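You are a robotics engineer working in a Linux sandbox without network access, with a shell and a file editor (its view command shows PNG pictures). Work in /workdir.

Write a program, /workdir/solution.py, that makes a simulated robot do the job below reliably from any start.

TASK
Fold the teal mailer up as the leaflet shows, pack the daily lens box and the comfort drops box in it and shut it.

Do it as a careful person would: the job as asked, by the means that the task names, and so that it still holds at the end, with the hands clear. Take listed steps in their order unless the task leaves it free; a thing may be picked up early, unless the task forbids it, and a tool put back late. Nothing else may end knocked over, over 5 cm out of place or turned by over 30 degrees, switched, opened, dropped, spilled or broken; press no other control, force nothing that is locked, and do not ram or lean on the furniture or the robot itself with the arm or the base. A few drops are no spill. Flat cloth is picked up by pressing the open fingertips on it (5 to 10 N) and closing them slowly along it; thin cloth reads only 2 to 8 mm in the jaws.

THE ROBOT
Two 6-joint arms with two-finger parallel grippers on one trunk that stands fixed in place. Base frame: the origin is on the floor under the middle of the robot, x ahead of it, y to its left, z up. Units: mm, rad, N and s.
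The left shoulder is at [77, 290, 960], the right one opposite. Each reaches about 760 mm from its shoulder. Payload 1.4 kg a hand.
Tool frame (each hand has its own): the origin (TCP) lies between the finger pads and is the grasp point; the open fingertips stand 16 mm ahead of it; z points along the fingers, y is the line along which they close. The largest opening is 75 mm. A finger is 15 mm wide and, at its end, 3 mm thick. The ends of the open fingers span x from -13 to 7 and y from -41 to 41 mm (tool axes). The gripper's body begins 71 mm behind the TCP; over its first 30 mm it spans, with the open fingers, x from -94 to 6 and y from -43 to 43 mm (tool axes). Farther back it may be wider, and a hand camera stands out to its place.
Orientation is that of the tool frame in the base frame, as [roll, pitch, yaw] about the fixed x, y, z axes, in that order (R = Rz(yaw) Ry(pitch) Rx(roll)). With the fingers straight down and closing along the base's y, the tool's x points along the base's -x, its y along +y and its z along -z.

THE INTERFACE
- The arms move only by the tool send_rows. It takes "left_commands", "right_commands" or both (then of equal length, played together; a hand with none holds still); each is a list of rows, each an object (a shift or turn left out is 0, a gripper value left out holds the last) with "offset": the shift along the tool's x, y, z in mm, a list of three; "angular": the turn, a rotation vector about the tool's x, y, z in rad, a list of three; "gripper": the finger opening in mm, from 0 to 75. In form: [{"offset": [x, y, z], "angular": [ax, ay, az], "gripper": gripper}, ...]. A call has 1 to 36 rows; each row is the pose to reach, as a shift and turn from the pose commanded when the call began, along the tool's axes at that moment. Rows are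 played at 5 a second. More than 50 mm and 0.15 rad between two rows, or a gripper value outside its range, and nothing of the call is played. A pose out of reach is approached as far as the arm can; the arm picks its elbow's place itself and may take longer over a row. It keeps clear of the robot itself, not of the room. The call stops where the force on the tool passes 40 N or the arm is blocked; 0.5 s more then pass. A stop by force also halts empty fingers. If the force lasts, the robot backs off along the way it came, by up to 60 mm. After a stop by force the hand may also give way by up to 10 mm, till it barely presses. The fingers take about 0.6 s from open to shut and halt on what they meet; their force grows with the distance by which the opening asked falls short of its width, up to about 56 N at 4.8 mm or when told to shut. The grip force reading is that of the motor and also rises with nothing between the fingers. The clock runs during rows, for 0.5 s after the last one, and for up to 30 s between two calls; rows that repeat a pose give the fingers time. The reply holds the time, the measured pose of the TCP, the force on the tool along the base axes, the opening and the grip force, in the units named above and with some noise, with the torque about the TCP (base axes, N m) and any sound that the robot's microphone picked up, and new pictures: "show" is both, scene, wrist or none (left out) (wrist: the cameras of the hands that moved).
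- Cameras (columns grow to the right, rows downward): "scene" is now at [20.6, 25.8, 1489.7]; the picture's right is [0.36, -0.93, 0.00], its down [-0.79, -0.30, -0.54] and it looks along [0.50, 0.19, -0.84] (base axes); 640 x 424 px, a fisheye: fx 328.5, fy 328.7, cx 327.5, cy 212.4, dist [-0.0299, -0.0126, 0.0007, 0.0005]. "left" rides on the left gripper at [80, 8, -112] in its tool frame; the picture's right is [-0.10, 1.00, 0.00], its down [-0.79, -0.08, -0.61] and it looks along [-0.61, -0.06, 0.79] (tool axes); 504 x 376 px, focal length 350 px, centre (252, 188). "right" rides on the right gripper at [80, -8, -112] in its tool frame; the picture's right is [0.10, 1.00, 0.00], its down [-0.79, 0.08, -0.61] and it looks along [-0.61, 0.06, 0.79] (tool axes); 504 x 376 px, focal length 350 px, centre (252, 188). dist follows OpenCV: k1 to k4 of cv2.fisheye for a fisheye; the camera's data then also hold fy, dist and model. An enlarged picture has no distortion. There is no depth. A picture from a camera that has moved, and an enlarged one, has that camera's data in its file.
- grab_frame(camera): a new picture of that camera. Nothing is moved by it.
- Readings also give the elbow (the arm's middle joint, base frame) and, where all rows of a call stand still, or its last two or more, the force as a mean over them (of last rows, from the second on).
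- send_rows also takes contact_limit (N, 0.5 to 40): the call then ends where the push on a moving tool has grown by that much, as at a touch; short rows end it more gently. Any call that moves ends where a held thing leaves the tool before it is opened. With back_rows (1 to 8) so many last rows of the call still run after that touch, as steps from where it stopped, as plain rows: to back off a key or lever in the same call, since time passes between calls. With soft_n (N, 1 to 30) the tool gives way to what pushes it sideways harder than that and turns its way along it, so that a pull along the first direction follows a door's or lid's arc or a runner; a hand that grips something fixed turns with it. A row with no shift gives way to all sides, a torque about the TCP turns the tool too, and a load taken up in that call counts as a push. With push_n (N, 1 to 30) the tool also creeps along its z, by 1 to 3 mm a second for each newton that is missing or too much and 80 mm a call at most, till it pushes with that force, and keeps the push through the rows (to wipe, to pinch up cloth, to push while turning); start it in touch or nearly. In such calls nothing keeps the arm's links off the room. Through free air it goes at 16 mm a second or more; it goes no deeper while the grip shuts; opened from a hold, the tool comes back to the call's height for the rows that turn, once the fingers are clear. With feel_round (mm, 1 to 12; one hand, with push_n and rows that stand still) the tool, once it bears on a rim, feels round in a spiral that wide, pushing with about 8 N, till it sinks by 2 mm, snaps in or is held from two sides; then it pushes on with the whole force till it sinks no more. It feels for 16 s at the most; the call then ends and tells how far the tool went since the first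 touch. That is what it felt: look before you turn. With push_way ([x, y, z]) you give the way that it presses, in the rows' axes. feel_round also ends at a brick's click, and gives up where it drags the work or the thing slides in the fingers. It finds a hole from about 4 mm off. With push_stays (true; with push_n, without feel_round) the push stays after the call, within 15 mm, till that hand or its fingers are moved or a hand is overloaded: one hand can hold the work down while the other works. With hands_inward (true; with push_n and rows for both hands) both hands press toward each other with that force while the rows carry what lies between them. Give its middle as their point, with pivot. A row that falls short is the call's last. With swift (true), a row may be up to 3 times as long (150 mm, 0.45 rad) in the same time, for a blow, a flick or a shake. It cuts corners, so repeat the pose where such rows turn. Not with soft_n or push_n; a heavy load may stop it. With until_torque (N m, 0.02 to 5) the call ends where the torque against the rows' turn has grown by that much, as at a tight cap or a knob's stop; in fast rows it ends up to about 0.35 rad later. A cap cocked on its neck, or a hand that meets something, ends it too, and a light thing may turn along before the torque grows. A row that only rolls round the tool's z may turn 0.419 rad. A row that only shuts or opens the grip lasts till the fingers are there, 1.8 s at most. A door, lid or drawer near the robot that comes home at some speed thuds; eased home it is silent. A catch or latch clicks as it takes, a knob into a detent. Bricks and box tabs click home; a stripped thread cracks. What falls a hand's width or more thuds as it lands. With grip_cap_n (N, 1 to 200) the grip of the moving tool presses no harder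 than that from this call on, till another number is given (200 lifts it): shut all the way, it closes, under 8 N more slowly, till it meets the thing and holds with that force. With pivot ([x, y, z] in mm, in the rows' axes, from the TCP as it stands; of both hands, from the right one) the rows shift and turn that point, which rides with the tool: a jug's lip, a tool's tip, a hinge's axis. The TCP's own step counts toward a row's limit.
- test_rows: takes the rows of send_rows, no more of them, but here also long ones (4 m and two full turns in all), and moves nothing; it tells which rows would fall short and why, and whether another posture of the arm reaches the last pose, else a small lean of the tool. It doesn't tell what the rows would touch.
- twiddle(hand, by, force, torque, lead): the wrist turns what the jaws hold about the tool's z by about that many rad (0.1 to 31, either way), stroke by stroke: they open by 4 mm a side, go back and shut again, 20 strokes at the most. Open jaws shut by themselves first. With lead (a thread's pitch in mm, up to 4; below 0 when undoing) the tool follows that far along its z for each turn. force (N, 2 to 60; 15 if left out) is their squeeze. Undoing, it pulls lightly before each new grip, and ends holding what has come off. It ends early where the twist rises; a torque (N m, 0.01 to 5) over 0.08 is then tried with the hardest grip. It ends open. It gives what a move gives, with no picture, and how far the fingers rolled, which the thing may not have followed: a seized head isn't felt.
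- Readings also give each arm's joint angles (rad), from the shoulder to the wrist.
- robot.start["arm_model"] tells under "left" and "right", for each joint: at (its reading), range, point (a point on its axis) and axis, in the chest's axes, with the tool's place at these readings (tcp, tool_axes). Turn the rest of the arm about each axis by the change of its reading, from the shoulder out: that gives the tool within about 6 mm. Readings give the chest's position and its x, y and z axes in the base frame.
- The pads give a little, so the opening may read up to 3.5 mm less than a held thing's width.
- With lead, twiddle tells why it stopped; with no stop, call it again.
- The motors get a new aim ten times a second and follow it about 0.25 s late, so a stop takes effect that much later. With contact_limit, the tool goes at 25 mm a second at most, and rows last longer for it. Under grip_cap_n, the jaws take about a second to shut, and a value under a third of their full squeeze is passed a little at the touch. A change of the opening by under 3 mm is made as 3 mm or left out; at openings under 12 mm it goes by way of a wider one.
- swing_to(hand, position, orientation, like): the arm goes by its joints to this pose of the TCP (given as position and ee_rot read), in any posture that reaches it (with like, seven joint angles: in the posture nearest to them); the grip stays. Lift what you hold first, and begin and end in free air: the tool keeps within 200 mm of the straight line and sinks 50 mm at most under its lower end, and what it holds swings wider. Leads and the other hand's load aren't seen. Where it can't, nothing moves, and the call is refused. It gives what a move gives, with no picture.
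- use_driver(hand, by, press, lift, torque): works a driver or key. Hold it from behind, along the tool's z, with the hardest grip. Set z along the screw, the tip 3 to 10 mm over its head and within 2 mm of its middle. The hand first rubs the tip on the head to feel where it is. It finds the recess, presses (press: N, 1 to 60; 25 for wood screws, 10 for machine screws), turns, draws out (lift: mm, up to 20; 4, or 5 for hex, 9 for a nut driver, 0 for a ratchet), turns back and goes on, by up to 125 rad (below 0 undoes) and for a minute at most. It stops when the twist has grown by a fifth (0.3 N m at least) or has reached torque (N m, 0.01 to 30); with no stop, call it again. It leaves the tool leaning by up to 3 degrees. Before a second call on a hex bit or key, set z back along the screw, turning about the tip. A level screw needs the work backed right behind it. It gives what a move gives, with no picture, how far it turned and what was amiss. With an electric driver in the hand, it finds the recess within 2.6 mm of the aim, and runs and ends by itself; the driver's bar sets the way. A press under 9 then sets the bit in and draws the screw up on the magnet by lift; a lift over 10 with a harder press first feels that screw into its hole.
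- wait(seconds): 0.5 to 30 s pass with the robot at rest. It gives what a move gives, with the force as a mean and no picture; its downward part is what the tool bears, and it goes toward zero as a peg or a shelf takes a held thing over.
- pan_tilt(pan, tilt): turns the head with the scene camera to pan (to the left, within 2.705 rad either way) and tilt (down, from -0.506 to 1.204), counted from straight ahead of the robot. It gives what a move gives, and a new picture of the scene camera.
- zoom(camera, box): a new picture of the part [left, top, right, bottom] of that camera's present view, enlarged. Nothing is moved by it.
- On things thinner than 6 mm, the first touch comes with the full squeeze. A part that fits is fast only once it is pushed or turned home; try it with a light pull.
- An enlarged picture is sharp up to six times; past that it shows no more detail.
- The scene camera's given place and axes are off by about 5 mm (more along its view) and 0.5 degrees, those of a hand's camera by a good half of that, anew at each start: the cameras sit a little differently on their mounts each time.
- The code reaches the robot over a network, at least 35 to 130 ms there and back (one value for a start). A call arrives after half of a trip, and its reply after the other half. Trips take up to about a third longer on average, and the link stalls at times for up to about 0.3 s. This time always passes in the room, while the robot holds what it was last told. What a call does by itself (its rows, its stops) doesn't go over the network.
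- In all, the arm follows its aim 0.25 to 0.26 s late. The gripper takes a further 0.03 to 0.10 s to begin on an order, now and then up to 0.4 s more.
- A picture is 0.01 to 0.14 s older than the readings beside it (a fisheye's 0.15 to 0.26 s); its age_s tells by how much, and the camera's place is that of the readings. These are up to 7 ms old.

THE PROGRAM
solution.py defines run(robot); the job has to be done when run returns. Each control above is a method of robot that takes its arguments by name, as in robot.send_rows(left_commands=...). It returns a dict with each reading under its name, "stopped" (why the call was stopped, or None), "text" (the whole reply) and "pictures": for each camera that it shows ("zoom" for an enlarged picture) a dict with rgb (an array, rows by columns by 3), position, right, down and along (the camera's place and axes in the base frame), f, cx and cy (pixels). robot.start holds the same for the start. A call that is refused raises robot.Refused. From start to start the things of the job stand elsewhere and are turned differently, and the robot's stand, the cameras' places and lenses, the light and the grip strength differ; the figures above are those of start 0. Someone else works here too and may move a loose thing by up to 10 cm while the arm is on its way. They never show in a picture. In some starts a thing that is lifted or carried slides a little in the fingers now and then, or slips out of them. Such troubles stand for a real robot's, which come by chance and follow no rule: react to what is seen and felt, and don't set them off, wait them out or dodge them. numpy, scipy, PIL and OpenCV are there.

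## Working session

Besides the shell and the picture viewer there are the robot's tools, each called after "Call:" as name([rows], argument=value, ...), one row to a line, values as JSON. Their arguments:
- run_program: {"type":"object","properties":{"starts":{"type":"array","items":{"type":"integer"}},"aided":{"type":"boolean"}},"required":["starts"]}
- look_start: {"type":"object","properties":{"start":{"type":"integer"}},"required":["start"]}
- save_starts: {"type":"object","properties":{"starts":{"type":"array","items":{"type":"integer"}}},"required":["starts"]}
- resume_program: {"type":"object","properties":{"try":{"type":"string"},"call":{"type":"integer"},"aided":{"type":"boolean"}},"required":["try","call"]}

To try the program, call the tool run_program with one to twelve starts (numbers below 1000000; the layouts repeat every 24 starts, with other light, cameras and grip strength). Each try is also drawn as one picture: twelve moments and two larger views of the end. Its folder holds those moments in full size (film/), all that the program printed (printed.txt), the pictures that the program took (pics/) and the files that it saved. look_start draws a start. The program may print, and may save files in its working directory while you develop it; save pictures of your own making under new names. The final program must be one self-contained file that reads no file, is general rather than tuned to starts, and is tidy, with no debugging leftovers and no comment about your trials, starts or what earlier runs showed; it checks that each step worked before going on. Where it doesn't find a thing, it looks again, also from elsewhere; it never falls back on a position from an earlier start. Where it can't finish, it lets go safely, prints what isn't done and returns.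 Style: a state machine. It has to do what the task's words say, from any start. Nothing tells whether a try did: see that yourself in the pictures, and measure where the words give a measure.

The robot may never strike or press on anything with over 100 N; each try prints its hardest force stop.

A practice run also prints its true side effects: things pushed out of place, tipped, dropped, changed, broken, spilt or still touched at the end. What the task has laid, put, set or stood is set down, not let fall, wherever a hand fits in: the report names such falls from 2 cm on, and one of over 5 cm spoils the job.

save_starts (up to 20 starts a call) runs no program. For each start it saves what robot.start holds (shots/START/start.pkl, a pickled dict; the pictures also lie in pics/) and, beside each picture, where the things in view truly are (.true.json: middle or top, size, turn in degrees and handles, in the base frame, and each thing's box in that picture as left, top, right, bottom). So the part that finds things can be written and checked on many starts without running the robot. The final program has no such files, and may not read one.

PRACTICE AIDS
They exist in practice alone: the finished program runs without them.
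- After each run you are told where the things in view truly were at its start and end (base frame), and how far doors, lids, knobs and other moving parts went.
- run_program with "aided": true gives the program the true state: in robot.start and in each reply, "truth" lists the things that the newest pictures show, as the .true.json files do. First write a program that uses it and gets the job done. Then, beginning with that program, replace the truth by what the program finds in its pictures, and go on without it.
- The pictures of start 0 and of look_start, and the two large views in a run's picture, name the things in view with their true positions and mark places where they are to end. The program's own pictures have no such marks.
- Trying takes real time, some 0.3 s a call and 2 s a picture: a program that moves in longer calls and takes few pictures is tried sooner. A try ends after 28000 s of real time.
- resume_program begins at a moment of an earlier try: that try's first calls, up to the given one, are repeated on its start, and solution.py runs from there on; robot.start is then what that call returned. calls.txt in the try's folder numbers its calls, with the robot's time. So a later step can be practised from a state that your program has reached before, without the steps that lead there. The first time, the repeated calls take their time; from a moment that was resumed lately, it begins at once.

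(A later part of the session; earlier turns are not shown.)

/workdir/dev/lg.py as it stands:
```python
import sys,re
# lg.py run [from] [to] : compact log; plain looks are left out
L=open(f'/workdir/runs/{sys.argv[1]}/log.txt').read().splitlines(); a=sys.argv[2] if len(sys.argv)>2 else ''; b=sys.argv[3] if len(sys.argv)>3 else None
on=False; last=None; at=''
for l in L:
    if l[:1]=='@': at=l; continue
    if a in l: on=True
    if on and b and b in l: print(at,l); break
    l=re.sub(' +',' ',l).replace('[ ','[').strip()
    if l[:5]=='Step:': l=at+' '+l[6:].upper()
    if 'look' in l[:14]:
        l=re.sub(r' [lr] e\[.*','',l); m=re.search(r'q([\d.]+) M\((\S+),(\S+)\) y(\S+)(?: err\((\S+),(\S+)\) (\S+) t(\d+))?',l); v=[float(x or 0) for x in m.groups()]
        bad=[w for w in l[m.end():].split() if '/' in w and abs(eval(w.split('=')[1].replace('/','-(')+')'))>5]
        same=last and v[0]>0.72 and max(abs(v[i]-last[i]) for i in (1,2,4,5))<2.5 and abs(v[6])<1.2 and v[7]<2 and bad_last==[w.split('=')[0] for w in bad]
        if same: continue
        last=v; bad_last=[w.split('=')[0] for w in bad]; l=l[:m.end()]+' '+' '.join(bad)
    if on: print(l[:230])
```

Call:
run_program(starts=[5,6,3,11,1,0], aided=true)

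```text
start 5: the program ran to its end; ended at 1268 s after 1417 calls; force stops 0; side effects: none; picture: runs/065_start5/film.png
truly, at the start (base frame, mm): teal mailer middle [431.0, 53.0, 741.0], turned -85.0 degrees; daily lens box middle [380.0, 353.0, 750.0], turned 109.0 degrees; teal mailer inside top [435.0, 53.0, 743.0], turned -85.0 degrees; comfort drops box middle [424.0, -321.0, 749.0], turned -175.0 degrees; teal mailer right front ear middle [358.0, -63.0, 741.0], turned to -0.0 degrees (shut 90.0, open 0.0); teal mailer left front ear middle [338.0, 154.0, 741.0], turned to -0.0 degrees (shut 90.0, open 0.0); teal mailer right wall top middle [445.0, -101.0, 741.0], turned to 0.0 degrees (shut 90.0, open 0.0); teal mailer right outer wall middle [442.0, -66.0, 741.0], turned to -0.0 degrees (shut 90.0, open 0.0); teal mailer right inner wall middle [449.0, -135.0, 741.0], turned to 0.0 degrees (shut 90.0, open 0.0); teal mailer front wall middle [347.0, 45.0, 741.0], turned to 0.0 degrees (shut 90.0, open 0.0); teal mailer left outer wall middle [421.0, 173.0, 741.0], turned to -0.0 degrees (shut 90.0, open 0.0); teal mailer left wall top middle [417.0, 207.0, 741.0], turned to 0.0 degrees (shut 90.0, open 0.0); teal mailer left inner wall middle [414.0, 241.0, 741.0], turned to 0.0 degrees (shut 90.0, open 0.0); teal mailer right back ear middle [525.0, -48.0, 741.0], turned to 0.0 degrees (shut 90.0, open 0.0); teal mailer left back ear middle [505.0, 169.0, 741.0], turned to 0.0 degrees (shut 90.0, open 0.0); teal mailer back wall middle [517.0, 61.0, 741.0], turned to -0.0 degrees (shut 90.0, open 0.0)
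truly, at the end (base frame, mm): teal mailer middle [389.0, 55.0, 741.0], turned -86.0 degrees; daily lens box middle [394.0, 62.0, 753.0], turned 93.0 degrees; teal mailer inside top [393.0, 56.0, 743.0], turned -86.0 degrees; teal mailer left wall top middle [384.0, 140.0, 805.0], turned to 81.1 degrees (shut 90.0, open 0.0); teal mailer left front ear middle [353.0, 138.0, 772.0], turned to 89.5 degrees (shut 90.0, open 0.0); teal mailer left outer wall middle [383.0, 144.0, 773.0], turned to 89.6 degrees (shut 90.0, open 0.0); orange t-shirt middle [602.0, 487.0, 768.0], its own corners (two of the hem, then the upper outer ends) [[539.0, 505.0, 742.0], [568.0, 418.0, 742.0], [598.0, 391.0, 741.0], [558.0, 569.0, 741.0]], the middle of its top edge [702.0, 466.0, 742.0], 20% lying open; teal mailer left inner wall middle [384.0, 137.0, 775.0], turned to 98.1 degrees (shut 90.0, open 0.0); teal mailer left lid wing middle [385.0, 133.0, 779.0], turned to 89.1 degrees (shut 90.0, open 0.0); mailing box middle [610.0, -316.0, 770.0], turned 124.0 degrees
truly, parts that move: teal mailer right front ear turns from 90 (shut) to 0 (open) degrees: -0 at the start, -28 to 152.4 on the way, 89.5 at the end; teal mailer left front ear turns from 90 (shut) to 0 (open) degrees: -0 at the start, -28 to 158.4 on the way, 89.5 at the end; teal mailer right wall top turns from 90 (shut) to 0 (open) degrees: 0 at the start, -0.3 to 99.7 on the way, 83.7 at the end; teal mailer right outer wall turns from 90 (shut) to 0 (open) degrees: -0 at the start, -0 to 90.4 on the way, 89.6 at the end; teal mailer right inner wall turns from 90 (shut) to 0 (open) degrees: 0 at the start, 0 to 104.4 on the way, 95.6 at the end; teal mailer front wall turns from 90 (shut) to 0 (open) degrees: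 0 at the start, -3.6 to 147.2 on the way, 89.3 at the end; teal mailer left outer wall turns from 90 (shut) to 0 (open) degrees: -0 at the start, -0.1 to 90.5 on the way, 89.6 at the end; teal mailer left wall top turns from 90 (shut) to 0 (open) degrees: 0 at the start, 0 to 99 on the way, 81.1 at the end
Done: the mailer is folded, packed and shut.

start 6: the program ran to its end; ended at 1158 s after 1350 calls; force stops 0; side effects: none; picture: runs/065_start6/film.png
truly, at the start (base frame, mm): teal mailer middle [476.0, 39.0, 741.0], turned -75.0 degrees; daily lens box middle [433.0, 411.0, 750.0], turned 13.0 degrees; teal mailer inside top [480.0, 40.0, 743.0], turned -75.0 degrees; comfort drops box middle [473.0, -291.0, 749.0], turned -51.0 degrees; teal mailer left inner wall middle [427.0, 221.0, 741.0], turned to 0.0 degrees (shut 90.0, open 0.0); teal mailer left wall top middle [435.0, 188.0, 741.0], turned to 0.0 degrees (shut 90.0, open 0.0); teal mailer left outer wall middle [445.0, 155.0, 741.0], turned to -0.0 degrees (shut 90.0, open 0.0); teal mailer left front ear middle [366.0, 122.0, 741.0], turned to -0.0 degrees (shut 90.0, open 0.0); teal mailer right front ear middle [423.0, -88.0, 741.0], turned to -0.0 degrees (shut 90.0, open 0.0); teal mailer front wall middle [393.0, 17.0, 741.0], turned to 0.0 degrees (shut 90.0, open 0.0); teal mailer left back ear middle [529.0, 166.0, 741.0], turned to 0.0 degrees (shut 90.0, open 0.0); teal mailer right outer wall middle [507.0, -77.0, 741.0], turned to -0.0 degrees (shut 90.0, open 0.0); teal mailer right wall top middle [516.0, -111.0, 741.0], turned to 0.0 degrees (shut 90.0, open 0.0); teal mailer right inner wall middle [525.0, -144.0, 741.0], turned to 0.0 degrees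 (shut 90.0, open 0.0); teal mailer back wall middle [558.0, 61.0, 741.0], turned to -0.0 degrees (shut 90.0, open 0.0); teal mailer left lid wing middle [613.0, 180.0, 741.0], turned to 0.0 degrees (shut 90.0, open 0.0)
truly, at the end (base frame, mm): teal mailer middle [404.0, 37.0, 741.0], turned -85.0 degrees; daily lens box middle [410.0, 40.0, 753.0], turned -84.0 degrees; teal mailer inside top [408.0, 37.0, 743.0], turned -85.0 degrees; teal mailer left wall top middle [396.0, 121.0, 805.0], turned to 83.7 degrees (shut 90.0, open 0.0); teal mailer left front ear middle [365.0, 119.0, 772.0], turned to 89.5 degrees (shut 90.0, open 0.0); teal mailer left outer wall middle [395.0, 125.0, 773.0], turned to 89.6 degrees (shut 90.0, open 0.0); teal mailer left inner wall middle [396.0, 118.0, 774.0], turned to 95.9 degrees (shut 90.0, open 0.0); teal mailer left lid wing middle [398.0, 114.0, 779.0], turned to 88.7 degrees (shut 90.0, open 0.0); orange t-shirt middle [652.0, 487.0, 768.0], its own corners (two of the hem, then the upper outer ends) [[589.0, 505.0, 742.0], [618.0, 418.0, 742.0], [648.0, 391.0, 741.0], [608.0, 569.0, 741.0]], the middle of its top edge [752.0, 466.0, 742.0], 20% lying open; teal mailer right wall top middle [411.0, -48.0, 805.0], turned to 80.4 degrees (shut 90.0, open 0.0); teal mailer right front ear middle [381.0, -51.0, 772.0], turned to 89.5 degrees (shut 90.0, open 0.0)
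truly, parts that move: teal mailer left inner wall turns from 90 (shut) to 0 (open) degrees: 0 at the start, 0 to 110.9 on the way, 95.9 at the end; teal mailer left wall top turns from 90 (shut) to 0 (open) degrees: 0 at the start, 0 to 98.3 on the way, 83.7 at the end; teal mailer left outer wall turns from 90 (shut) to 0 (open) degrees: -0 at the start, -0 to 90.6 on the way, 89.6 at the end; teal mailer left front ear turns from 90 (shut) to 0 (open) degrees: -0 at the start, -29.6 to 156.3 on the way, 89.5 at the end; teal mailer right front ear turns from 90 (shut) to 0 (open) degrees: -0 at the start, -29.6 to 155.6 on the way, 89.5 at the end; teal mailer front wall turns from 90 (shut) to 0 (open) degrees: 0 at the start, -3.7 to 147.4 on the way, 89.4 at the end; teal mailer left back ear turns from 90 (shut) to 0 (open) degrees: 0 at the start, -1.1 to 151.1 on the way, 89.5 at the end; teal mailer right outer wall turns from 90 (shut) to 0 (open) degrees: -0 at the start, -0.1 to 90.4 on the way, 89.6 at the end
Done: the mailer is folded, packed and shut.

start 3: the program ran to its end; ended at 1216 s after 1336 calls; force stops 0; side effects: order mailer front is still touched; order mailer flap is still touched; picture: runs/065_start3/film.png
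truly, at the start (base frame, mm): teal mailer middle [421.0, -84.0, 741.0], turned -86.0 degrees; daily lens box middle [383.0, 257.0, 750.0], turned -1.0 degrees; teal mailer inside top [425.0, -84.0, 743.0], turned -86.0 degrees; comfort drops box middle [427.0, -413.0, 749.0], turned 107.0 degrees; teal mailer right front ear middle [344.0, -198.0, 741.0], turned to -0.0 degrees (shut 90.0, open 0.0); teal mailer right outer wall middle [429.0, -204.0, 741.0], turned to -0.0 degrees (shut 90.0, open 0.0); teal mailer right wall top middle [431.0, -239.0, 741.0], turned to 0.0 degrees (shut 90.0, open 0.0); teal mailer left inner wall middle [409.0, 104.0, 741.0], turned to 0.0 degrees (shut 90.0, open 0.0); teal mailer right inner wall middle [434.0, -273.0, 741.0], turned to 0.0 degrees (shut 90.0, open 0.0); teal mailer left front ear middle [330.0, 19.0, 741.0], turned to -0.0 degrees (shut 90.0, open 0.0); teal mailer left wall top middle [411.0, 70.0, 741.0], turned to 0.0 degrees (shut 90.0, open 0.0); teal mailer left outer wall middle [413.0, 35.0, 741.0], turned to -0.0 degrees (shut 90.0, open 0.0); teal mailer front wall middle [336.0, -90.0, 741.0], turned to 0.0 degrees (shut 90.0, open 0.0); teal mailer right back ear middle [512.0, -187.0, 741.0], turned to 0.0 degrees (shut 90.0, open 0.0); teal mailer left back ear middle [498.0, 30.0, 741.0], turned to 0.0 degrees (shut 90.0, open 0.0); teal mailer back wall middle [507.0, -79.0, 741.0], turned to -0.0 degrees (shut 90.0, open 0.0)
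truly, at the end (base frame, mm): teal mailer middle [415.0, -52.0, 742.0], turned -88.0 degrees; daily lens box middle [420.0, -51.0, 753.0], turned -88.0 degrees; teal mailer inside top [419.0, -52.0, 743.0], turned -88.0 degrees; comfort drops box middle [418.0, -55.0, 773.0], turned -88.0 degrees; teal mailer right front ear middle [386.0, -138.0, 773.0], turned to 89.5 degrees (shut 90.0, open 0.0); teal mailer front wall middle [359.0, -54.0, 773.0], turned to 87.6 degrees (shut 90.0, open 0.0); teal mailer tuck flap middle [522.0, -49.0, 926.0], turned to -1.2 degrees (shut 90.0, open 0.0); teal mailer right inner wall middle [417.0, -134.0, 775.0], turned to 96.4 degrees (shut 90.0, open 0.0); teal mailer right outer wall middle [417.0, -141.0, 773.0], turned to 89.6 degrees (shut 90.0, open 0.0); teal mailer right wall top middle [417.0, -137.0, 805.0], turned to 82.9 degrees (shut 90.0, open 0.0); teal mailer left lid wing middle [466.0, 28.0, 862.0], turned to 85.1 degrees (shut 90.0, open 0.0); teal mailer lid middle [490.0, -50.0, 853.0], turned to -22.7 degrees (shut 90.0, open 0.0); teal mailer back wall middle [469.0, -51.0, 774.0], turned to 89.2 degrees (shut 90.0, open 0.0); teal mailer left front ear middle [380.0, 32.0, 773.0], turned to 89.5 degrees (shut 90.0, open 0.0); teal mailer right lid wing middle [471.0, -130.0, 862.0], turned to 84.3 degrees (shut 90.0, open 0.0); teal mailer left inner wall middle [412.0, 29.0, 774.0], turned to 95.0 degrees (shut 90.0, open 0.0)
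truly, parts that move: teal mailer right front ear turns from 90 (shut) to 0 (open) degrees: -0 at the start, -27.5 to 154.2 on the way, 89.5 at the end; teal mailer right outer wall turns from 90 (shut) to 0 (open) degrees: -0 at the start, -0 to 90.4 on the way, 89.6 at the end; teal mailer right wall top turns from 90 (shut) to 0 (open) degrees: 0 at the start, -0.2 to 99.3 on the way, 82.9 at the end; teal mailer left inner wall turns from 90 (shut) to 0 (open) degrees: 0 at the start, 0 to 111.7 on the way, 95 at the end; teal mailer right inner wall turns from 90 (shut) to 0 (open) degrees: 0 at the start, 0 to 110.8 on the way, 96.4 at the end; teal mailer left front ear turns from 90 (shut) to 0 (open) degrees: -0 at the start, -27.5 to 152.9 on the way, 89.5 at the end; teal mailer left wall top turns from 90 (shut) to 0 (open) degrees: 0 at the start, 0 to 98.6 on the way, 84.6 at the end; teal mailer left outer wall turns from 90 (shut) to 0 (open) degrees: -0 at the start, -0 to 91.4 on the way, 89.6 at the end
Trouble: a pose is out of the left arm's reach
Trouble: a pose is out of the left arm's reach
Trouble: a pose is out of the left arm's reach
Trouble: a pose is out of the left arm's reach
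Trouble: a pose is out of the left arm's reach
Trouble: a pose is out of the left arm's reach
Not done: bend the tuck and what comes after it.

start 11: the program ran to its end; ended at 1255 s after 1518 calls; force stops 0; side effects: none; picture: runs/065_start11/film.png
truly, at the start (base frame, mm): teal mailer middle [413.0, 138.0, 741.0], turned -85.0 degrees; daily lens box middle [445.0, 401.0, 750.0], turned 125.0 degrees; teal mailer inside top [417.0, 139.0, 743.0], turned -85.0 degrees; comfort drops box middle [424.0, -233.0, 749.0], turned -119.0 degrees; teal mailer right front ear middle [339.0, 22.0, 741.0], turned to -0.0 degrees (shut 90.0, open 0.0); teal mailer right inner wall middle [430.0, -50.0, 741.0], turned to 0.0 degrees (shut 90.0, open 0.0); teal mailer right wall top middle [427.0, -16.0, 741.0], turned to 0.0 degrees (shut 90.0, open 0.0); teal mailer right outer wall middle [424.0, 19.0, 741.0], turned to -0.0 degrees (shut 90.0, open 0.0); teal mailer front wall middle [328.0, 131.0, 741.0], turned to 0.0 degrees (shut 90.0, open 0.0); teal mailer right back ear middle [506.0, 37.0, 741.0], turned to 0.0 degrees (shut 90.0, open 0.0); teal mailer left inner wall middle [396.0, 327.0, 741.0], turned to 0.0 degrees (shut 90.0, open 0.0); teal mailer left front ear middle [320.0, 239.0, 741.0], turned to -0.0 degrees (shut 90.0, open 0.0); teal mailer left wall top middle [399.0, 292.0, 741.0], turned to 0.0 degrees (shut 90.0, open 0.0); teal mailer back wall middle [498.0, 146.0, 741.0], turned to -0.0 degrees (shut 90.0, open 0.0); teal mailer left outer wall middle [402.0, 258.0, 741.0], turned to -0.0 degrees (shut 90.0, open 0.0); teal mailer right lid wing middle [591.0, 53.0, 741.0], turned to 0.0 degrees (shut 90.0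, open 0.0)
truly, at the end (base frame, mm): teal mailer middle [388.0, 41.0, 741.0], turned -88.0 degrees; daily lens box middle [394.0, 47.0, 753.0], turned 90.0 degrees; teal mailer inside top [392.0, 41.0, 743.0], turned -88.0 degrees; teal mailer left wall top middle [385.0, 126.0, 805.0], turned to 83.8 degrees (shut 90.0, open 0.0); orange t-shirt middle [602.0, 537.0, 768.0], its own corners (two of the hem, then the upper outer ends) [[539.0, 555.0, 742.0], [567.0, 468.0, 742.0], [598.0, 441.0, 741.0], [558.0, 619.0, 741.0]], the middle of its top edge [701.0, 516.0, 742.0], 20% lying open; teal mailer left front ear middle [354.0, 125.0, 772.0], turned to 89.5 degrees (shut 90.0, open 0.0); teal mailer left outer wall middle [385.0, 130.0, 773.0], turned to 89.6 degrees (shut 90.0, open 0.0); teal mailer left inner wall middle [385.0, 123.0, 774.0], turned to 95.5 degrees (shut 90.0, open 0.0); teal mailer left lid wing middle [386.0, 119.0, 779.0], turned to 89.1 degrees (shut 90.0, open 0.0); mailing box middle [644.0, -346.0, 770.0], turned 11.0 degrees
truly, parts that move: teal mailer right front ear turns from 90 (shut) to 0 (open) degrees: -0 at the start, -28.6 to 157.3 on the way, 89.5 at the end; teal mailer right inner wall turns from 90 (shut) to 0 (open) degrees: 0 at the start, 0 to 110.1 on the way, 98.8 at the end; teal mailer right wall top turns from 90 (shut) to 0 (open) degrees: 0 at the start, -0.2 to 99.5 on the way, 80.5 at the end; teal mailer right outer wall turns from 90 (shut) to 0 (open) degrees: -0 at the start, -0 to 90.4 on the way, 89.6 at the end; teal mailer front wall turns from 90 (shut) to 0 (open) degrees: 0 at the start, -3.5 to 147.2 on the way, 89.4 at the end; teal mailer right back ear turns from 90 (shut) to 0 (open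) degrees: 0 at the start, -5.2 to 143.6 on the way, 89.5 at the end; teal mailer left inner wall turns from 90 (shut) to 0 (open) degrees: 0 at the start, 0 to 108.6 on the way, 95.5 at the end; teal mailer left front ear turns from 90 (shut) to 0 (open) degrees: -0 at the start, -28.6 to 154.1 on the way, 89.5 at the end
Done: the mailer is folded, packed and shut.

start 1: the program ran to its end; ended at 1256 s after 1586 calls; force stops 0; side effects: none; picture: runs/065_start1/film.png
truly, at the start (base frame, mm): teal mailer middle [483.0, -112.0, 741.0], turned -118.0 degrees; daily lens box middle [498.0, 208.0, 750.0], turned 85.0 degrees; teal mailer inside top [487.0, -114.0, 743.0], turned -118.0 degrees; comfort drops box middle [438.0, -487.0, 749.0], turned -11.0 degrees; teal mailer right front ear middle [358.0, -169.0, 741.0], turned to -0.0 degrees (shut 90.0, open 0.0); teal mailer right wall top middle [411.0, -249.0, 741.0], turned to 0.0 degrees (shut 90.0, open 0.0); teal mailer right inner wall middle [395.0, -279.0, 741.0], turned to 0.0 degrees (shut 90.0, open 0.0); teal mailer right outer wall middle [427.0, -218.0, 741.0], turned to -0.0 degrees (shut 90.0, open 0.0); teal mailer front wall middle [408.0, -72.0, 741.0], turned to 0.0 degrees (shut 90.0, open 0.0); teal mailer right back ear middle [507.0, -247.0, 741.0], turned to 0.0 degrees (shut 90.0, open 0.0); teal mailer back wall middle [559.0, -152.0, 741.0], turned to -0.0 degrees (shut 90.0, open 0.0); teal mailer right lid wing middle [586.0, -280.0, 741.0], turned to 0.0 degrees (shut 90.0, open 0.0); teal mailer left front ear middle [460.0, 23.0, 741.0], turned to -0.0 degrees (shut 90.0, open 0.0); teal mailer left outer wall middle [539.0, -6.0, 741.0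], turned to -0.0 degrees (shut 90.0, open 0.0); teal mailer lid middle [633.0, -191.0, 741.0], turned to -0.0 degrees (shut 90.0, open 0.0); orange t-shirt middle [652.0, 337.0, 768.0], its own corners (two of the hem, then the upper outer ends) [[589.0, 355.0, 742.0], [618.0, 268.0, 742.0], [648.0, 241.0, 741.0], [608.0, 419.0, 741.0]], the middle of its top edge [752.0, 316.0, 742.0], 20% lying open
truly, at the end (base frame, mm): teal mailer middle [407.0, -30.0, 741.0], turned -90.0 degrees; daily lens box middle [413.0, -32.0, 753.0], turned 90.0 degrees; teal mailer inside top [411.0, -30.0, 743.0], turned -90.0 degrees; teal mailer right wall top middle [406.0, -116.0, 805.0], turned to 83.2 degrees (shut 90.0, open 0.0); teal mailer right lid wing middle [402.0, -108.0, 814.0], turned to 88.3 degrees (shut 90.0, open 0.0); teal mailer right front ear middle [376.0, -115.0, 771.0], turned to 89.5 degrees (shut 90.0, open 0.0); teal mailer right outer wall middle [406.0, -119.0, 773.0], turned to 89.6 degrees (shut 90.0, open 0.0); teal mailer right inner wall middle [406.0, -112.0, 774.0], turned to 96.1 degrees (shut 90.0, open 0.0); teal mailer tuck flap middle [346.0, -30.0, 850.0], turned to 55.4 degrees (shut 90.0, open 0.0); orange t-shirt middle [652.0, 337.0, 768.0], its own corners (two of the hem, then the upper outer ends) [[589.0, 355.0, 742.0], [618.0, 268.0, 742.0], [648.0, 241.0, 741.0], [608.0, 419.0, 741.0]], the middle of its top edge [752.0, 316.0, 742.0], 20% lying open
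truly, parts that move: teal mailer right front ear turns from 90 (shut) to 0 (open) degrees: -0 at the start, -21.5 to 155.5 on the way, 89.5 at the end; teal mailer right wall top turns from 90 (shut) to 0 (open) degrees: 0 at the start, 0 to 99.5 on the way, 83.2 at the end; teal mailer right inner wall turns from 90 (shut) to 0 (open) degrees: 0 at the start, 0 to 110.4 on the way, 96.1 at the end; teal mailer right outer wall turns from 90 (shut) to 0 (open) degrees: -0 at the start, -0 to 90.4 on the way, 89.6 at the end; teal mailer front wall turns from 90 (shut) to 0 (open) degrees: 0 at the start, -3.1 to 144.1 on the way, 90.7 at the end; teal mailer right back ear turns from 90 (shut) to 0 (open) degrees: 0 at the start, -1.2 to 153.5 on the way, 89.5 at the end; teal mailer back wall turns from 90 (shut) to 0 (open) degrees: -0 at the start, -0.3 to 101.6 on the way, 91.2 at the end; teal mailer right lid wing turns from 90 (shut) to 0 (open) degrees: 0 at the start, 0 to 140.8 on the way, 88.3 at the end
Trouble: a move would fall short: left hand would fall short: row 8, 9 (row 8: the arm would meet the robot's body; short by 3.0 mm and 0.017 rad; no clear post
Trouble: the comfort drops box is not where it was
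Trouble: the mailer cannot be made out
Trouble: the mailer cannot be made out
Not done: shut the lid and what comes after it.

start 0: the program ran to its end; ended at 1247 s after 1440 calls; force stops 1, the hardest at 51 N; side effects: none; picture: runs/065_start0/film.png
truly, at the start (base frame, mm): teal mailer middle [461.0, -58.0, 741.0], turned -86.0 degrees; daily lens box middle [450.0, 282.0, 750.0], turned 140.0 degrees; teal mailer inside top [465.0, -57.0, 743.0], turned -86.0 degrees; comfort drops box middle [468.0, -362.0, 749.0], turned -164.0 degrees; teal mailer left front ear middle [370.0, 45.0, 741.0], turned to -0.0 degrees (shut 90.0, open 0.0); teal mailer left inner wall middle [448.0, 131.0, 741.0], turned to 0.0 degrees (shut 90.0, open 0.0); teal mailer left wall top middle [450.0, 97.0, 741.0], turned to 0.0 degrees (shut 90.0, open 0.0); teal mailer left outer wall middle [453.0, 62.0, 741.0], turned to -0.0 degrees (shut 90.0, open 0.0); teal mailer front wall middle [376.0, -63.0, 741.0], turned to 0.0 degrees (shut 90.0, open 0.0); teal mailer left back ear middle [537.0, 56.0, 741.0], turned to 0.0 degrees (shut 90.0, open 0.0); mailing box middle [617.0, -518.0, 770.0], turned 155.0 degrees; teal mailer back wall middle [546.0, -52.0, 741.0], turned to -0.0 degrees (shut 90.0, open 0.0); teal mailer right front ear middle [384.0, -172.0, 741.0], turned to -0.0 degrees (shut 90.0, open 0.0); teal mailer left lid wing middle [623.0, 53.0, 741.0], turned to 0.0 degrees (shut 90.0, open 0.0); teal mailer right inner wall middle [473.0, -246.0, 741.0], turned to 0.0 degrees (shut 90.0, open 0.0); teal mailer right outer wall middle [469.0, -177.0, 741.0], turned to -0.0 degrees (shut 90.0, open 0.0)
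truly, at the end (base frame, mm): teal mailer middle [392.0, -47.0, 741.0], turned -84.0 degrees; daily lens box middle [394.0, -23.0, 753.0], turned 98.0 degrees; teal mailer inside top [396.0, -47.0, 743.0], turned -84.0 degrees; teal mailer right wall top middle [401.0, -132.0, 805.0], turned to 83.4 degrees (shut 90.0, open 0.0); teal mailer right front ear middle [371.0, -135.0, 772.0], turned to 89.5 degrees (shut 90.0, open 0.0); teal mailer right lid wing middle [397.0, -125.0, 794.0], turned to 88.7 degrees (shut 90.0, open 0.0); teal mailer right outer wall middle [401.0, -135.0, 773.0], turned to 89.6 degrees (shut 90.0, open 0.0); teal mailer right inner wall middle [401.0, -128.0, 774.0], turned to 95.9 degrees (shut 90.0, open 0.0); mailing box middle [617.0, -518.0, 770.0], turned 155.0 degrees; orange t-shirt middle [652.0, 387.0, 768.0], its own corners (two of the hem, then the upper outer ends) [[589.0, 405.0, 742.0], [618.0, 318.0, 742.0], [648.0, 291.0, 741.0], [608.0, 469.0, 741.0]], the middle of its top edge [752.0, 366.0, 742.0], 20% lying open; teal mailer tuck flap middle [343.0, -52.0, 801.0], turned to 100.7 degrees (shut 90.0, open 0.0)
truly, parts that move: teal mailer left front ear turns from 90 (shut) to 0 (open) degrees: -0 at the start, -30.3 to 151.3 on the way, 89.5 at the end; teal mailer left inner wall turns from 90 (shut) to 0 (open) degrees: 0 at the start, 0 to 106.1 on the way, 85.2 at the end; teal mailer left wall top turns from 90 (shut) to 0 (open) degrees: 0 at the start, 0 to 99 on the way, 94.1 at the end; teal mailer left outer wall turns from 90 (shut) to 0 (open) degrees: -0 at the start, -0 to 90.4 on the way, 89.6 at the end; teal mailer front wall turns from 90 (shut) to 0 (open) degrees: 0 at the start, -3.7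 to 147.6 on the way, 89.4 at the end; teal mailer left back ear turns from 90 (shut) to 0 (open) degrees: 0 at the start, -1.1 to 149.3 on the way, 89.5 at the end; teal mailer back wall turns from 90 (shut) to 0 (open) degrees: -0 at the start, -0.6 to 102.1 on the way, 90.8 at the end; teal mailer right front ear turns from 90 (shut) to 0 (open) degrees: -0 at the start, -30.3 to 152.2 on the way, 89.5 at the end
Trouble: the daily lens box is not where it was
Done: the mailer is folded, packed and shut.
```

```bash
cd /workdir; cat > dev/lg2.sh <<'E'
#!/bin/bash
python3 /workdir/dev/lg.py "$@" | sed -E 's/ (Lbe|Lfe|Rbe|Rfe)=(89|90|91)\b//g; s/ [LR]o=90 [LR]t=(79|8[0-5])\b//g; s/ [LR]i=(9[5-9]|100)\b//g' | cut -c1-215
E
chmod +x dev/lg2.sh; dev/lg2.sh 065_start0 'pack the daily' | grep -v "^\. pinched" | head -90
```

```text
@944 [127] t=828.1 PACK THE DAILY LENS BOX
[129] find daily (374,337) y180 true (372,333,750) y-179 t0
[130] find daily (376,336) y-180 true (372,333,750) y-179 t0
[132] grip [6.2 -0.5] y179 true [0 -2 14] t0 l e[-4 -1 -4] F[1 0 0] w51.0
[133] grip [5.9 -0.6] y179 true [-2 -1 14] t0 l e[1 -1 -3] F[1 -1 -2] w51.0
[134] grip [5.5 -5.2] y173 true [0 0 15] t0 l e[-1 -1 -1] F[-3 2 1] w51.0
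[135] grip [5.6 -0.3] y179 true [4 -4 13] t1 l e[-5 -2 -3] F[1 -2 -2] w51.0
FAULT drop3d
[136] dropped: M(390,-42,741) y-1 t0 Rt=81 back=89 front=89 lid=-16 | l e[-5 -2 -2] F[-4 4 -1] w51.0
[137] grip none true [23 -6 -32] t51 l e[0 -2 -2] F[-5 4 -1] w51.0
[139] find daily none true (397,-68,791) y90 t50
from [('pack', 1770), ('slid', 1722), ('under_hand', 1689)]
Trouble: the daily lens box is not where it was
at l e[2 1 -2] F[5 -7 0] w51.0
[140] trouble: M(390,-42,741) y-1 t0 Rt=81 back=89 front=89 lid=-16 | l e[2 1 -2] F[5 -7 0] w51.0
STOP stopped in row 26 (left hand): the force on the tool passed its limit
[141] look q0.03 M(386,-32) y1 err(-61,-150) -41.7 t0 lid=-3/-17 Lt=81/95/85
[142] look1 q0.87 M(453,118) y43 err(6,-0) -0.1 t0 Lt=81/95/85
[144] find daily (447,137) y135 true (438,140,753) y135 t0
@1008 [145] t=878.1 BRING THE MAILER WITHIN REACH
[147] look q0.83 M(391,-46) y1 err(6,-0) -0.3 t0 
[148] find comfo none true (375,-433,749) y-180 t0
@1037 [150] t=903.8 PACK THE COMFORT DROPS BOX
[152] find comfo (373,-434) y-180 true (375,-433,749) y-180 t0
[153] find comfo (375,-433) y-180 true (375,-433,749) y-180 t0
[155] grip [1. -0.1] y179 true [0 0 11] t0 r e[0 3 -1] F[1 -2 0] w44.1
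[156] grip [0.8 -0.2] y179 true [0 1 11] t0 r e[2 0 3] F[1 0 -3] w44.1
[157] grip [0.8 -0.3] y179 true [-1 0 11] t0 r e[-1 2 1] F[-3 0 1] w44.1
[158] grip [1. -0.3] y179 true [0 2 10] t1 r e[-3 2 2] F[4 0 0] w44.1
[159] grip [0.7 0.1] y180 true [0 6 9] t1 r e[-3 2 1] F[-4 -2 -1] w44.1
[160] look q0.85 M(391,-46) y0 err(6,-0) -0.5 t0 Lt=81/95/85
[161] find comfo (396,-45) y-90 true (391,-46,832) y-90 t1
[162] grip [0.9 0.1] y180 true [0 6 8] t1 r e[0 0 0] F[2 2 0] w44.1
[163] grip [1. -0.1] y179 true [0 4 8] t1 r e[-1 -1 1] F[0 0 1] w44.1
[164] over: M(385,-46,742) y1 t0 Li=85 Lo=90 Lt=95 back=89 front=89 lid=-16 | r e[-1 -1 1] F[0 0 1] w44.1
. down r e[0 0 1] F[0 2 5] w44.1
[165] look q0.82 M(391,-46) y1 err(6,-0) -0.2 t0 
[166] find comfo (397,-48) y-90 true (392,-48,773) y-90 t0
@1103 [167] t=950.7 BEND THE LEFT WING IN
[168] look q0.88 M(391,-47) y0 err(6,-1) -0.6 t0 Lt=81/95/85
[170] over: M(388,-51,741) y-3 t0 Li=85 Lt=94 Lw=143 front=88 lid=-20 | l e[-1 -4 -2] F[0 -1 0] w0.0 P[2 -2 -2] r e[-4 -3 -2] F[0 -1 25] w2.1 P[0 0 -20]
[171] look q0.84 M(394,-48) y-0 err(7,-0) -0.4 t0 
@1164 [172] t=1009.9 BEND THE RIGHT WING IN
[173] look q0.84 M(394,-48) y-0 err(7,0) -0.3 t0 Lt=81/94/85
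[174] look q0.82 M(396,-47) y0 err(6,0) 0.4 t2 Lt=81/94/85
[175] over: M(396,-41,742) y5 t0 Li=85 Lo=90 Lt=94 Rw=138 front=87 lid=-19 | l e[2 1 -2] F[0 -1 24] w2.4 P[0 0 -20] r e[-1 3 -3] F[1 0 -1] w0.0 P[4 3 -3]
[176] look q0.88 M(399,-44) y1 err(7,-0) -0.7 t0 
@1223 [177] t=1067.1 BEND THE TUCK
[178] look q0.90 M(398,-44) y2 err(6,-0) -0.3 t0 Lt=81/94/85
[179] look q0.87 M(400,-43) y2 err(6,-0) 0.3 t2 Lt=81/94/85
[180] bent: M(394,-43,741) y2 t0 Li=85 Lo=90 Lt=94 Lw=83 Rt=81 Rw=80 back=87 front=87 lid=-18 tuck=98 | l e[-1 3 -2] F[-1 -1 25] w2.1 P[0 0 -20] r e[0 0 2] F[-3 0 6] w2.1 P[2 1 -1]
[181] up: M(394,-43,742) y2 t1 Li=85 Lo=90 Lt=94 Lw=83 Rt=81 Rw=80 back=91 front=88 lid=5 tuck=62 | l e[-1 3 -2] F[0 -1 25] w2.1 P[0 0 -20] r e[-2 0 1] F[1 1 0] w2.1 P[1 1 -1]
[182] look q0.88 M(399,-43) y2 err(5,-0) 0.1 t0 
@1294 [183] t=1130.4 SHUT THE LID
[184] look q0.92 M(400,-43) y2 err(6,-0) 0.0 t0 Lt=81/94/85
[186] 10,68: M(394,-43,741) y2 t0 Li=85 Lo=90 Lt=94 Lw=83 Rw=80 back=91 front=89 lid=13 tuck=63 | l e[0 0 -1] F[-1 -1 -2] w0.0 P[0 1 0] r e[1 -1 0] F[-2 -3 -1] w39.9 P[0 1 -3]
[187] 26,66: M(394,-43,741) y2 t0 Li=85 Lo=90 Lt=94 Lw=83 Rw=85 back=91 front=89 lid=26 tuck=73 | l e[0 0 0] F[1 0 -1] w0.0 P[-1 1 0] r e[-2 -2 -1] F[-2 -1 0] w42.9 P[0 1 -3]
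[188] 34,68: M(393,-43,741) y2 t0 Li=85 Lo=90 Lt=94 Lw=83 Rw=85 back=91 front=89 lid=27 tuck=85 | l e[-1 0 -1] F[1 0 -1] w0.0 P[-1 1 0] r e[1 -2 -1] F[-2 -3 2] w52.5 P[0 1 -3]
[189] 38,92: M(385,-41,741) y5 t0 Li=85 Lo=90 Lt=95 Lw=85 Rt=83 Rw=86 back=91 front=89 lid=29 tuck=111 | l e[1 0 1] F[-1 1 -1] w0.0 P[0 1 0] r e[1 1 2] F[4 2 7] w44.4 P[0 1 -7]
[190] look q0.64 M(391,-42) y4 err(6,-1) -0.6 t0 lid=38/30 tuck=92/110 Lt=81/95/85 Rw=94/86
[191] look1 q0.72 M(391,-42) y5 err(6,-1) -0.4 t0 lid=38/31 tuck=92/109 Lt=81/95/85 Rw=94/86
[192] 42,116: M(386,-42,741) y6 t0 Li=85 Lo=90 Lt=94 Lw=88 Rt=83 Rw=88 back=91 front=89 lid=41 tuck=121 | l e[1 0 0] F[1 0 -1] w0.0 P[0 1 0] r e[-1 -3 0] F[-1 -1 0] w34.5 P[4 4 -6]
[193] look q0.90 M(392,-43) y6 err(6,-1) -0.1 t0 Lt=81/94/85 Rw=94/88
[194] 46,118: M(391,-45,741) y6 t0 Li=85 Lo=90 Lt=94 Lw=88 Rt=83 Rw=88 back=91 front=89 lid=48 tuck=116 | l e[0 -1 0] F[0 1 -1] w0.0 P[0 1 0] r e[-2 -3 0] F[-2 -3 3] w34.5 P[4 4 -6]
[195] look q0.70 M(398,-45) y6 err(6,-1) -0.3 t0 Lt=81/94/85 Rw=94/88
[196] look1 q0.72 M(397,-45) y6 err(5,-1) -0.5 t0 Lt=81/94/85 Rw=94/88
[197] 58,118: M(396,-45,741) y6 t0 Li=85 Lo=90 Lt=94 Lw=88 Rt=83 Rw=88 back=91 front=89 lid=60 tuck=110 | l e[0 0 0] F[1 1 0] w0.0 P[-1 0 0] r e[-4 -4 0] F[-1 0 2] w34.5 P[5 4 -5]
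[198] look q0.71 M(401,-46) y5 err(5,-1) -0.7 t0 tuck=118/110 Lt=81/94/85 Rw=94/88
[200] 67,108: M(396,-46,741) y6 t0 Li=85 Lo=90 Lt=94 Lw=89 Rt=83 Rw=89 back=91 front=89 lid=68 tuck=106 | l e[0 -1 1] F[-2 0 0] w0.0 P[-1 0 0] r e[-4 -2 1] F[-2 -2 2] w32.1 P[5 3 -6]
[201] look q0.74 M(401,-47) y5 err(5,-1) -0.9 t0 Lt=81/94/85
[202] look q0.80 M(402,-46) y5 err(8,1) -0.7 t0 Lt=81/94/85
[203] in: M(394,-47,741) y6 t0 Li=85 Lo=90 Lt=94 Lw=89 Rt=83 Rw=89 back=91 front=89 lid=73 tuck=102 | l e[1 -1 1] F[2 0 -1] w0.0 r e[3 -1 0] F[-1 -1 3] w54.0 P[-1 0 -3]
[204] rim -0.96: M(394,-47,741) y6 t0 Li=85 Lo=90 Lt=94 Lw=89 Rt=83 Rw=89 back=91 front=89 lid=73 tuck=102 | l e[1 -1 1] F[2 0 -1] w0.0 r e[3 -1 0] F[-1 -1 3] w54.0 P[-1 0 -3]
[205] pressed: M(394,-47,741) y6 t0 Li=85 Lo=90 Lt=94 Lw=89 Rt=83 Rw=89 back=91 front=89 lid=76 tuck=100 | l e[1 -1 1] F[2 1 -1] w0.0 r e[14 8 10] F[-1 -2 20] w54.3 P[-2 1 -12]
[206] look q0.87 M(398,-48) y6 err(6,-1) -0.3 t0 tuck=88/101
Done: the mailer is folded, packed and shut.
end t=1247.3
```

View /workdir/runs/065_start0/film.png

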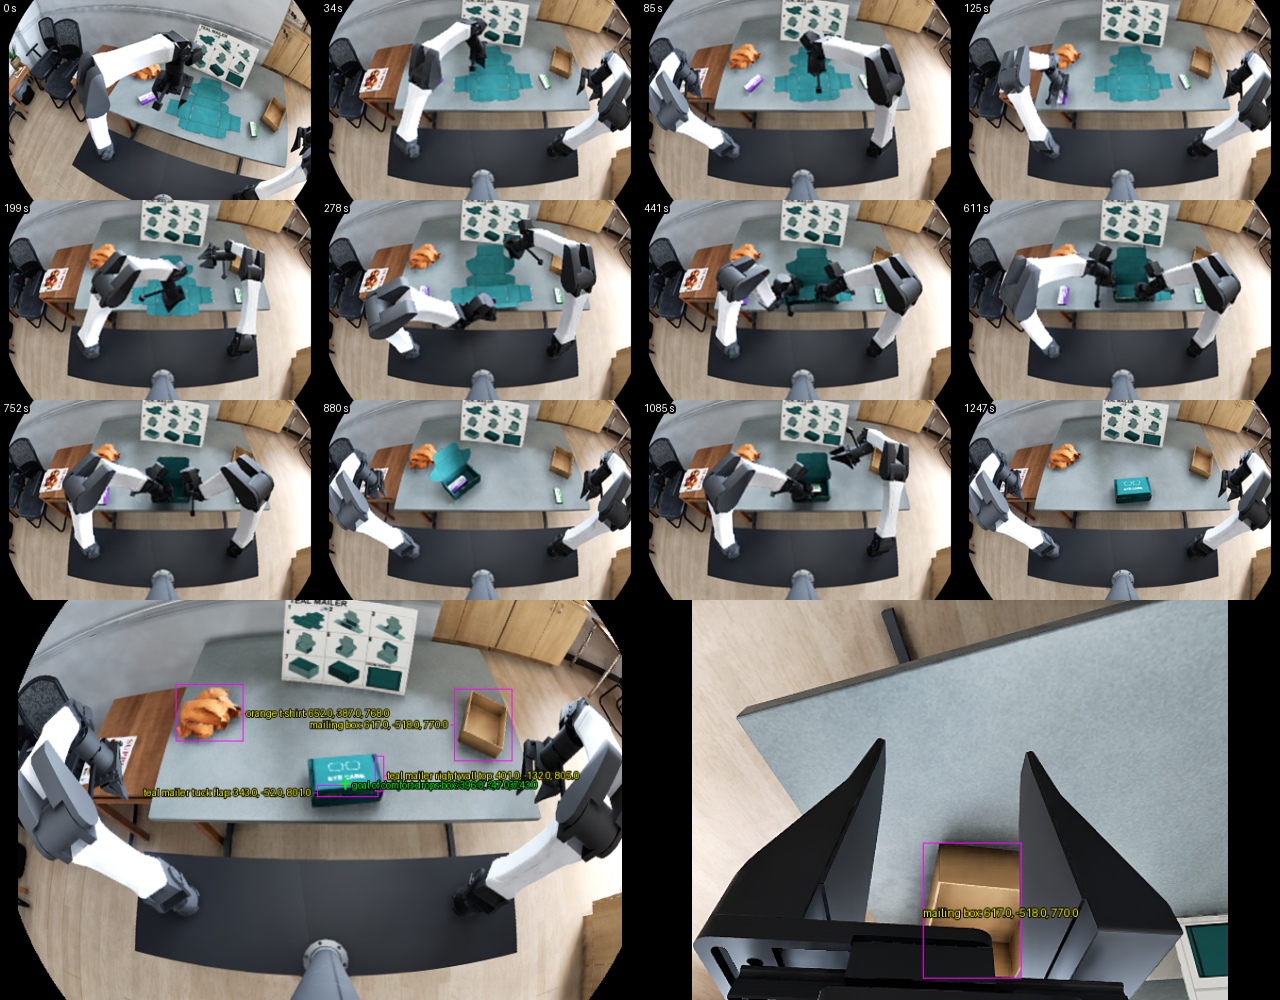

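```bash
cd /workdir; dev/lg2.sh 065_start3 'roll the left' 'roll the right' | grep -v "^\. pinched"; dev/lg2.sh 065_start3 'bend the left' | head -30; grep -h " pressed:.*tuck" runs/06[45]*/log.txt | sed -E 's/M.*back=/back=/; s/ +/ /g'
```

```text
@662 [88] t=641.3 ROLL THE LEFT SIDE WALL IN
[90] under: M(410,-52,807) y0 t17 Lfe=88 Rbe=86 Rfe=87 back=66 front=55 | l e[-3 -1 -1] F[3 1 -3] w0.0 r e[-1 -2 0] F[3 1 -2] w2.1
[91] look q0.84 M(403,-48) y0 err(-15,4) 0.2 t0 Lo=0/13 Lt=0/7 Li=0/7
[92] 90: M(418,-52,742) y0 t0 Li=4 Lo=85 Lt=5 Lw=9 Rbe=86 Rfe=87 back=66 front=86 | l e[0 1 -1] F[-1 2 -2] w0.0 P[0 0 0] r e[3 -2 -1] F[0 1 24] w2.1 P[0 0 -20]
[93] 180: M(418,-52,741) y0 t0 Lbe=101 Lfe=106 Li=31 Lo=91 Lt=68 Lw=9 Rbe=86 Rfe=87 back=66 front=86 | l e[-1 4 0] F[-4 3 11] w46.5 P[1 0 -5] r e[3 -2 -1] F[-2 0 25] w2.1 P[0 0 -20]
[94] look q0.94 M(403,-49) y-0 err(-15,3) -0.1 t0/110/101 Lo=66/91 Li=24/34 Lw=0/9
[95] held: M(416,-55,742) y-2 t0 Li=33 Lo=90 Lt=72 Lw=9 Rfe=87 back=90 | l e[0 -1 -1] F[0 2 4] w46.9 P[1 0 -5] r e[-3 -1 -2] F[-6 -1 25] w2.1 P[0 0 -16]
[96] look q0.89 M(401,-52) y-2 err(-15,3) 0.3 t0 Lo=66/90 Lt=62/72 Li=24/33 Lw=0/9
[97] 215: M(417,-55,742) y-2 t0 Li=34 Lo=88 Lt=96 Lw=9 Rfe=87 back=90 | l e[-1 1 -2] F[-1 -1 -1] w44.1 P[1 1 -3] r e[-3 -1 -1] F[-6 0 24] w2.1 P[0 0 -16]
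[98] 250: M(417,-55,742) y-2 t0 Li=55 Lo=90 Lt=98 Lw=9 Rfe=87 back=90 | l e[-4 -2 0] F[-2 -2 2] w30.4 r e[-3 -1 -1] F[-4 -1 24] w2.1 P[0 0 -16]
FAULT seat1
[99] look q0.88 M(400,-54) y2 err(-16,2) 0.6 t0 Lt=21/56 Li=62/27
@769 [102] t=728.0 ROLL THE LEFT SIDE WALL IN
[103] look q0.87 M(400,-54) y1 err(-16,2) 0.5 t0 Li=62/27
[105] round: M(417,-56,742) y1 t0 Lfe=88 Li=31 Lo=57 Lt=69 Lw=9 Rbe=86 Rfe=87 back=80 front=87 | l e[-2 -1 -1] F[-2 1 2] w74.9 r e[-1 0 0] F[-1 0 24] w2.1 P[0 0 -20]
[106] 90: M(417,-56,742) y1 t0 Li=27 Lo=90 Lt=57 Lw=9 Rbe=86 Rfe=87 back=80 front=87 | l e[-1 1 0] F[-3 4 1] w74.9 P[0 -1 -1] r e[-1 0 0] F[-1 1 24] w2.1 P[0 0 -20]
[107] 195: M(417,-56,742) y1 t0 Lbe=88 Li=35 Lo=84 Lt=74 Lw=9 Rbe=86 Rfe=87 back=80 front=87 | l e[-1 -5 0] F[-3 3 1] w43.0 r e[-1 0 0] F[0 0 24] w2.1 P[0 0 -20]
[108] look q0.95 M(402,-53) y1 err(-15,3) 0.1 t0 Lo=96/84 Lt=66/74 Lw=0/9
[109] held: M(419,-57,741) y1 t0 Lfe=88 Li=37 Lo=82 Lt=75 Lw=9 Rfe=86 back=92 | l e[2 -1 1] F[-1 0 1] w43.0 r e[-1 3 -1] F[-1 0 21] w2.1 P[0 0 -16]
[110] look q0.92 M(405,-54) y1 err(-14,3) -0.2 t0 Lo=98/82 Lt=65/75 Lw=0/9
[111] 215: M(419,-57,741) y1 t0 Li=75 Lo=85 Lt=58 Lw=9 Rfe=86 front=87 | l e[-4 -1 -3] F[-4 0 2] w43.0 P[2 1 -5] r e[-1 3 -1] F[-2 0 20] w2.1 P[0 0 -16]
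[112] 250: M(420,-56,741) y0 t0 Li=94 Lo=88 Lt=62 Lw=9 Rbe=88 Rfe=86 back=91 | l e[-2 0 -1] F[-2 -1 3] w30.4 r e[-1 3 -1] F[-1 -2 21] w2.1 P[0 0 -16]
[113] shut: M(420,-56,741) y0 t0 Li=112 Lo=90 Lt=68 Lw=9 Rbe=88 Rfe=86 back=91 | l e[1 3 0] F[-1 0 6] w8.4 r e[-1 3 -1] F[-1 -1 18] w2.1 P[0 0 -16]
SOUND ['heard: click, click']
[114] pressed: M(420,-56,741) y0 t0 Lw=9 Rbe=88 Rfe=86 back=91 | l e[1 -3 5] F[-7 5 28] w9.4 P[0 0 -8] r e[-1 3 -1] F[2 0 17] w2.1 P[0 0 -16]
[115] look q0.87 M(409,-53) y-1 err(-15,3) 0.5 t0 
@879 [118] t=816.5 BRING THE MAILER WITHIN REACH
[120] look q0.86 M(388,-51) y-1 err(-16,3) 0.4 t0 Lw=0/9
@906 [123] t=841.4 Step: roll the right side wall in
@1196 [180] t=1071.8 BEND THE LEFT WING IN
[181] look q0.87 M(395,-49) y1 err(-14,2) 0.2 t0 
. pinched r e[-1 -1 0] F[1 0 0] w2.1
[182] look q0.87 M(392,-49) y2 err(-15,2) 0.2 t1 
[183] over: M(411,-55,742) y-1 t0 Lw=144 front=88 lid=-23 | l e[0 -1 -3] F[-2 2 -1] w0.0 P[3 -2 -2] r e[-3 -2 -2] F[0 -1 26] w2.1 P[0 0 -20]
[184] look q0.85 M(396,-50) y2 err(-15,3) 0.7 t0 
@1257 [185] t=1133.9 BEND THE RIGHT WING IN
. pinched l e[0 0 1] F[2 -2 0] w2.1
[187] look q0.80 M(397,-49) y2 err(-15,2) 1.2 t2 
[188] over: M(415,-48,742) y4 t0 Rt=83 Rw=143 front=87 lid=-23 | l e[0 0 0] F[0 0 25] w2.1 P[0 0 -20] r e[0 0 -1] F[-3 -3 0] w0.0 P[4 2 -3]
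[189] look q0.90 M(400,-49) y2 err(-15,2) 0.3 t0 
@1314 [190] t=1193.2 BEND THE TUCK
. pinched r e[-2 1 -1] F[-1 -1 -1] w2.1
[192] look q0.94 M(400,-50) y2 err(-14,2) 0.1 t2 
from [('crease_tuck', 1817), ('pinch', 1268), ('note', 2065), ('hl', 2062)]
Trouble: a pose is out of the left arm's reach
Trouble: a pose is out of the left arm's reach
Trouble: a pose is out of the left arm's reach
Trouble: a pose is out of the left arm's reach
Trouble: a pose is out of the left arm's reach
Trouble: a pose is out of the left arm's reach
Not done: bend the tuck and what comes after it.
end t=1215.6
 [199] pressed: back=91 front=89 lid=92 tuck=88 | l e[ 0 0 -1] F[ 0 0 -1] w0.0 r e[ 0 -1 -1] F[0 1 3] w54.4 P[ 0 0 -1]
 [208] pressed: back=91 front=89 lid=92 tuck=88 | l e[3 1 0] F[-2 2 2] w54.0 P[1 0 0] r e[2 1 3] F[1 0 0] w0.0
 [212] pressed: back=91 front=89 lid=91 tuck=88 | l e[2 0 1] F[ 1 0 -1] w0.0 r e[ 1 -1 -1] F[-1 -1 2] w53.8 P[ 0 0 -1]
 [204] pressed: back=91 front=89 lid=92 tuck=88 | l e[0 0 1] F[-1 0 1] w0.0 r e[0 0 0] F[-1 -4 5] w53.8 P[ 0 1 -1]
 [204] pressed: back=91 front=89 lid=92 tuck=88 | l e[ 2 -1 2] F[0 0 0] w0.0 r e[ 0 -1 -1] F[-3 -2 4] w54.4 P[ 0 1 -2]
 [224] pressed: back=91 front=89 lid=91 tuck=88 | l e[ 1 -1 0] F[-2 1 0] w54.0 P[0 0 0] r e[2 1 2] F[1 1 0] w0.0
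 [205] pressed: back=91 front=89 lid=76 tuck=100 | l e[ 1 -1 1] F[ 2 1 -1] w0.0 r e[14 8 10] F[-1 -2 20] w54.3 P[ -2 1 -12]
 [202] pressed: M(398,-35,741) y-1 t0 Lfe=90 Li=98 Lo=90 Lt=81 Lw=89 Rfe=90 Ri=96 Rt=83 Rw=89 front=91 lid=87 tuck=40 | r e[7 4 5] F[-3 -4 15] w53.8 P[-1 1 -5]
 [214] pressed: back=91 front=89 lid=92 tuck=88 | l e[0 1 0] F[-4 3 6] w53.9 P[ 1 0 -1] r e[1 1 1] F[-3 0 2] w0.0
 [193] pressed: back=91 front=89 lid=92 tuck=88 | l e[ 1 0 -1] F[-3 1 1] w54.5 P[ 0 -1 -1] r e[ 1 0 -1] F[ 0 0 -1] w0.0
 [182] pressed: back=91 front=89 lid=92 tuck=88 | l e[ 1 0 -1] F[-2 2 8] w54.4 P[ 0 0 -2] r e[1 0 0] F[-2 0 0] w0.0
```

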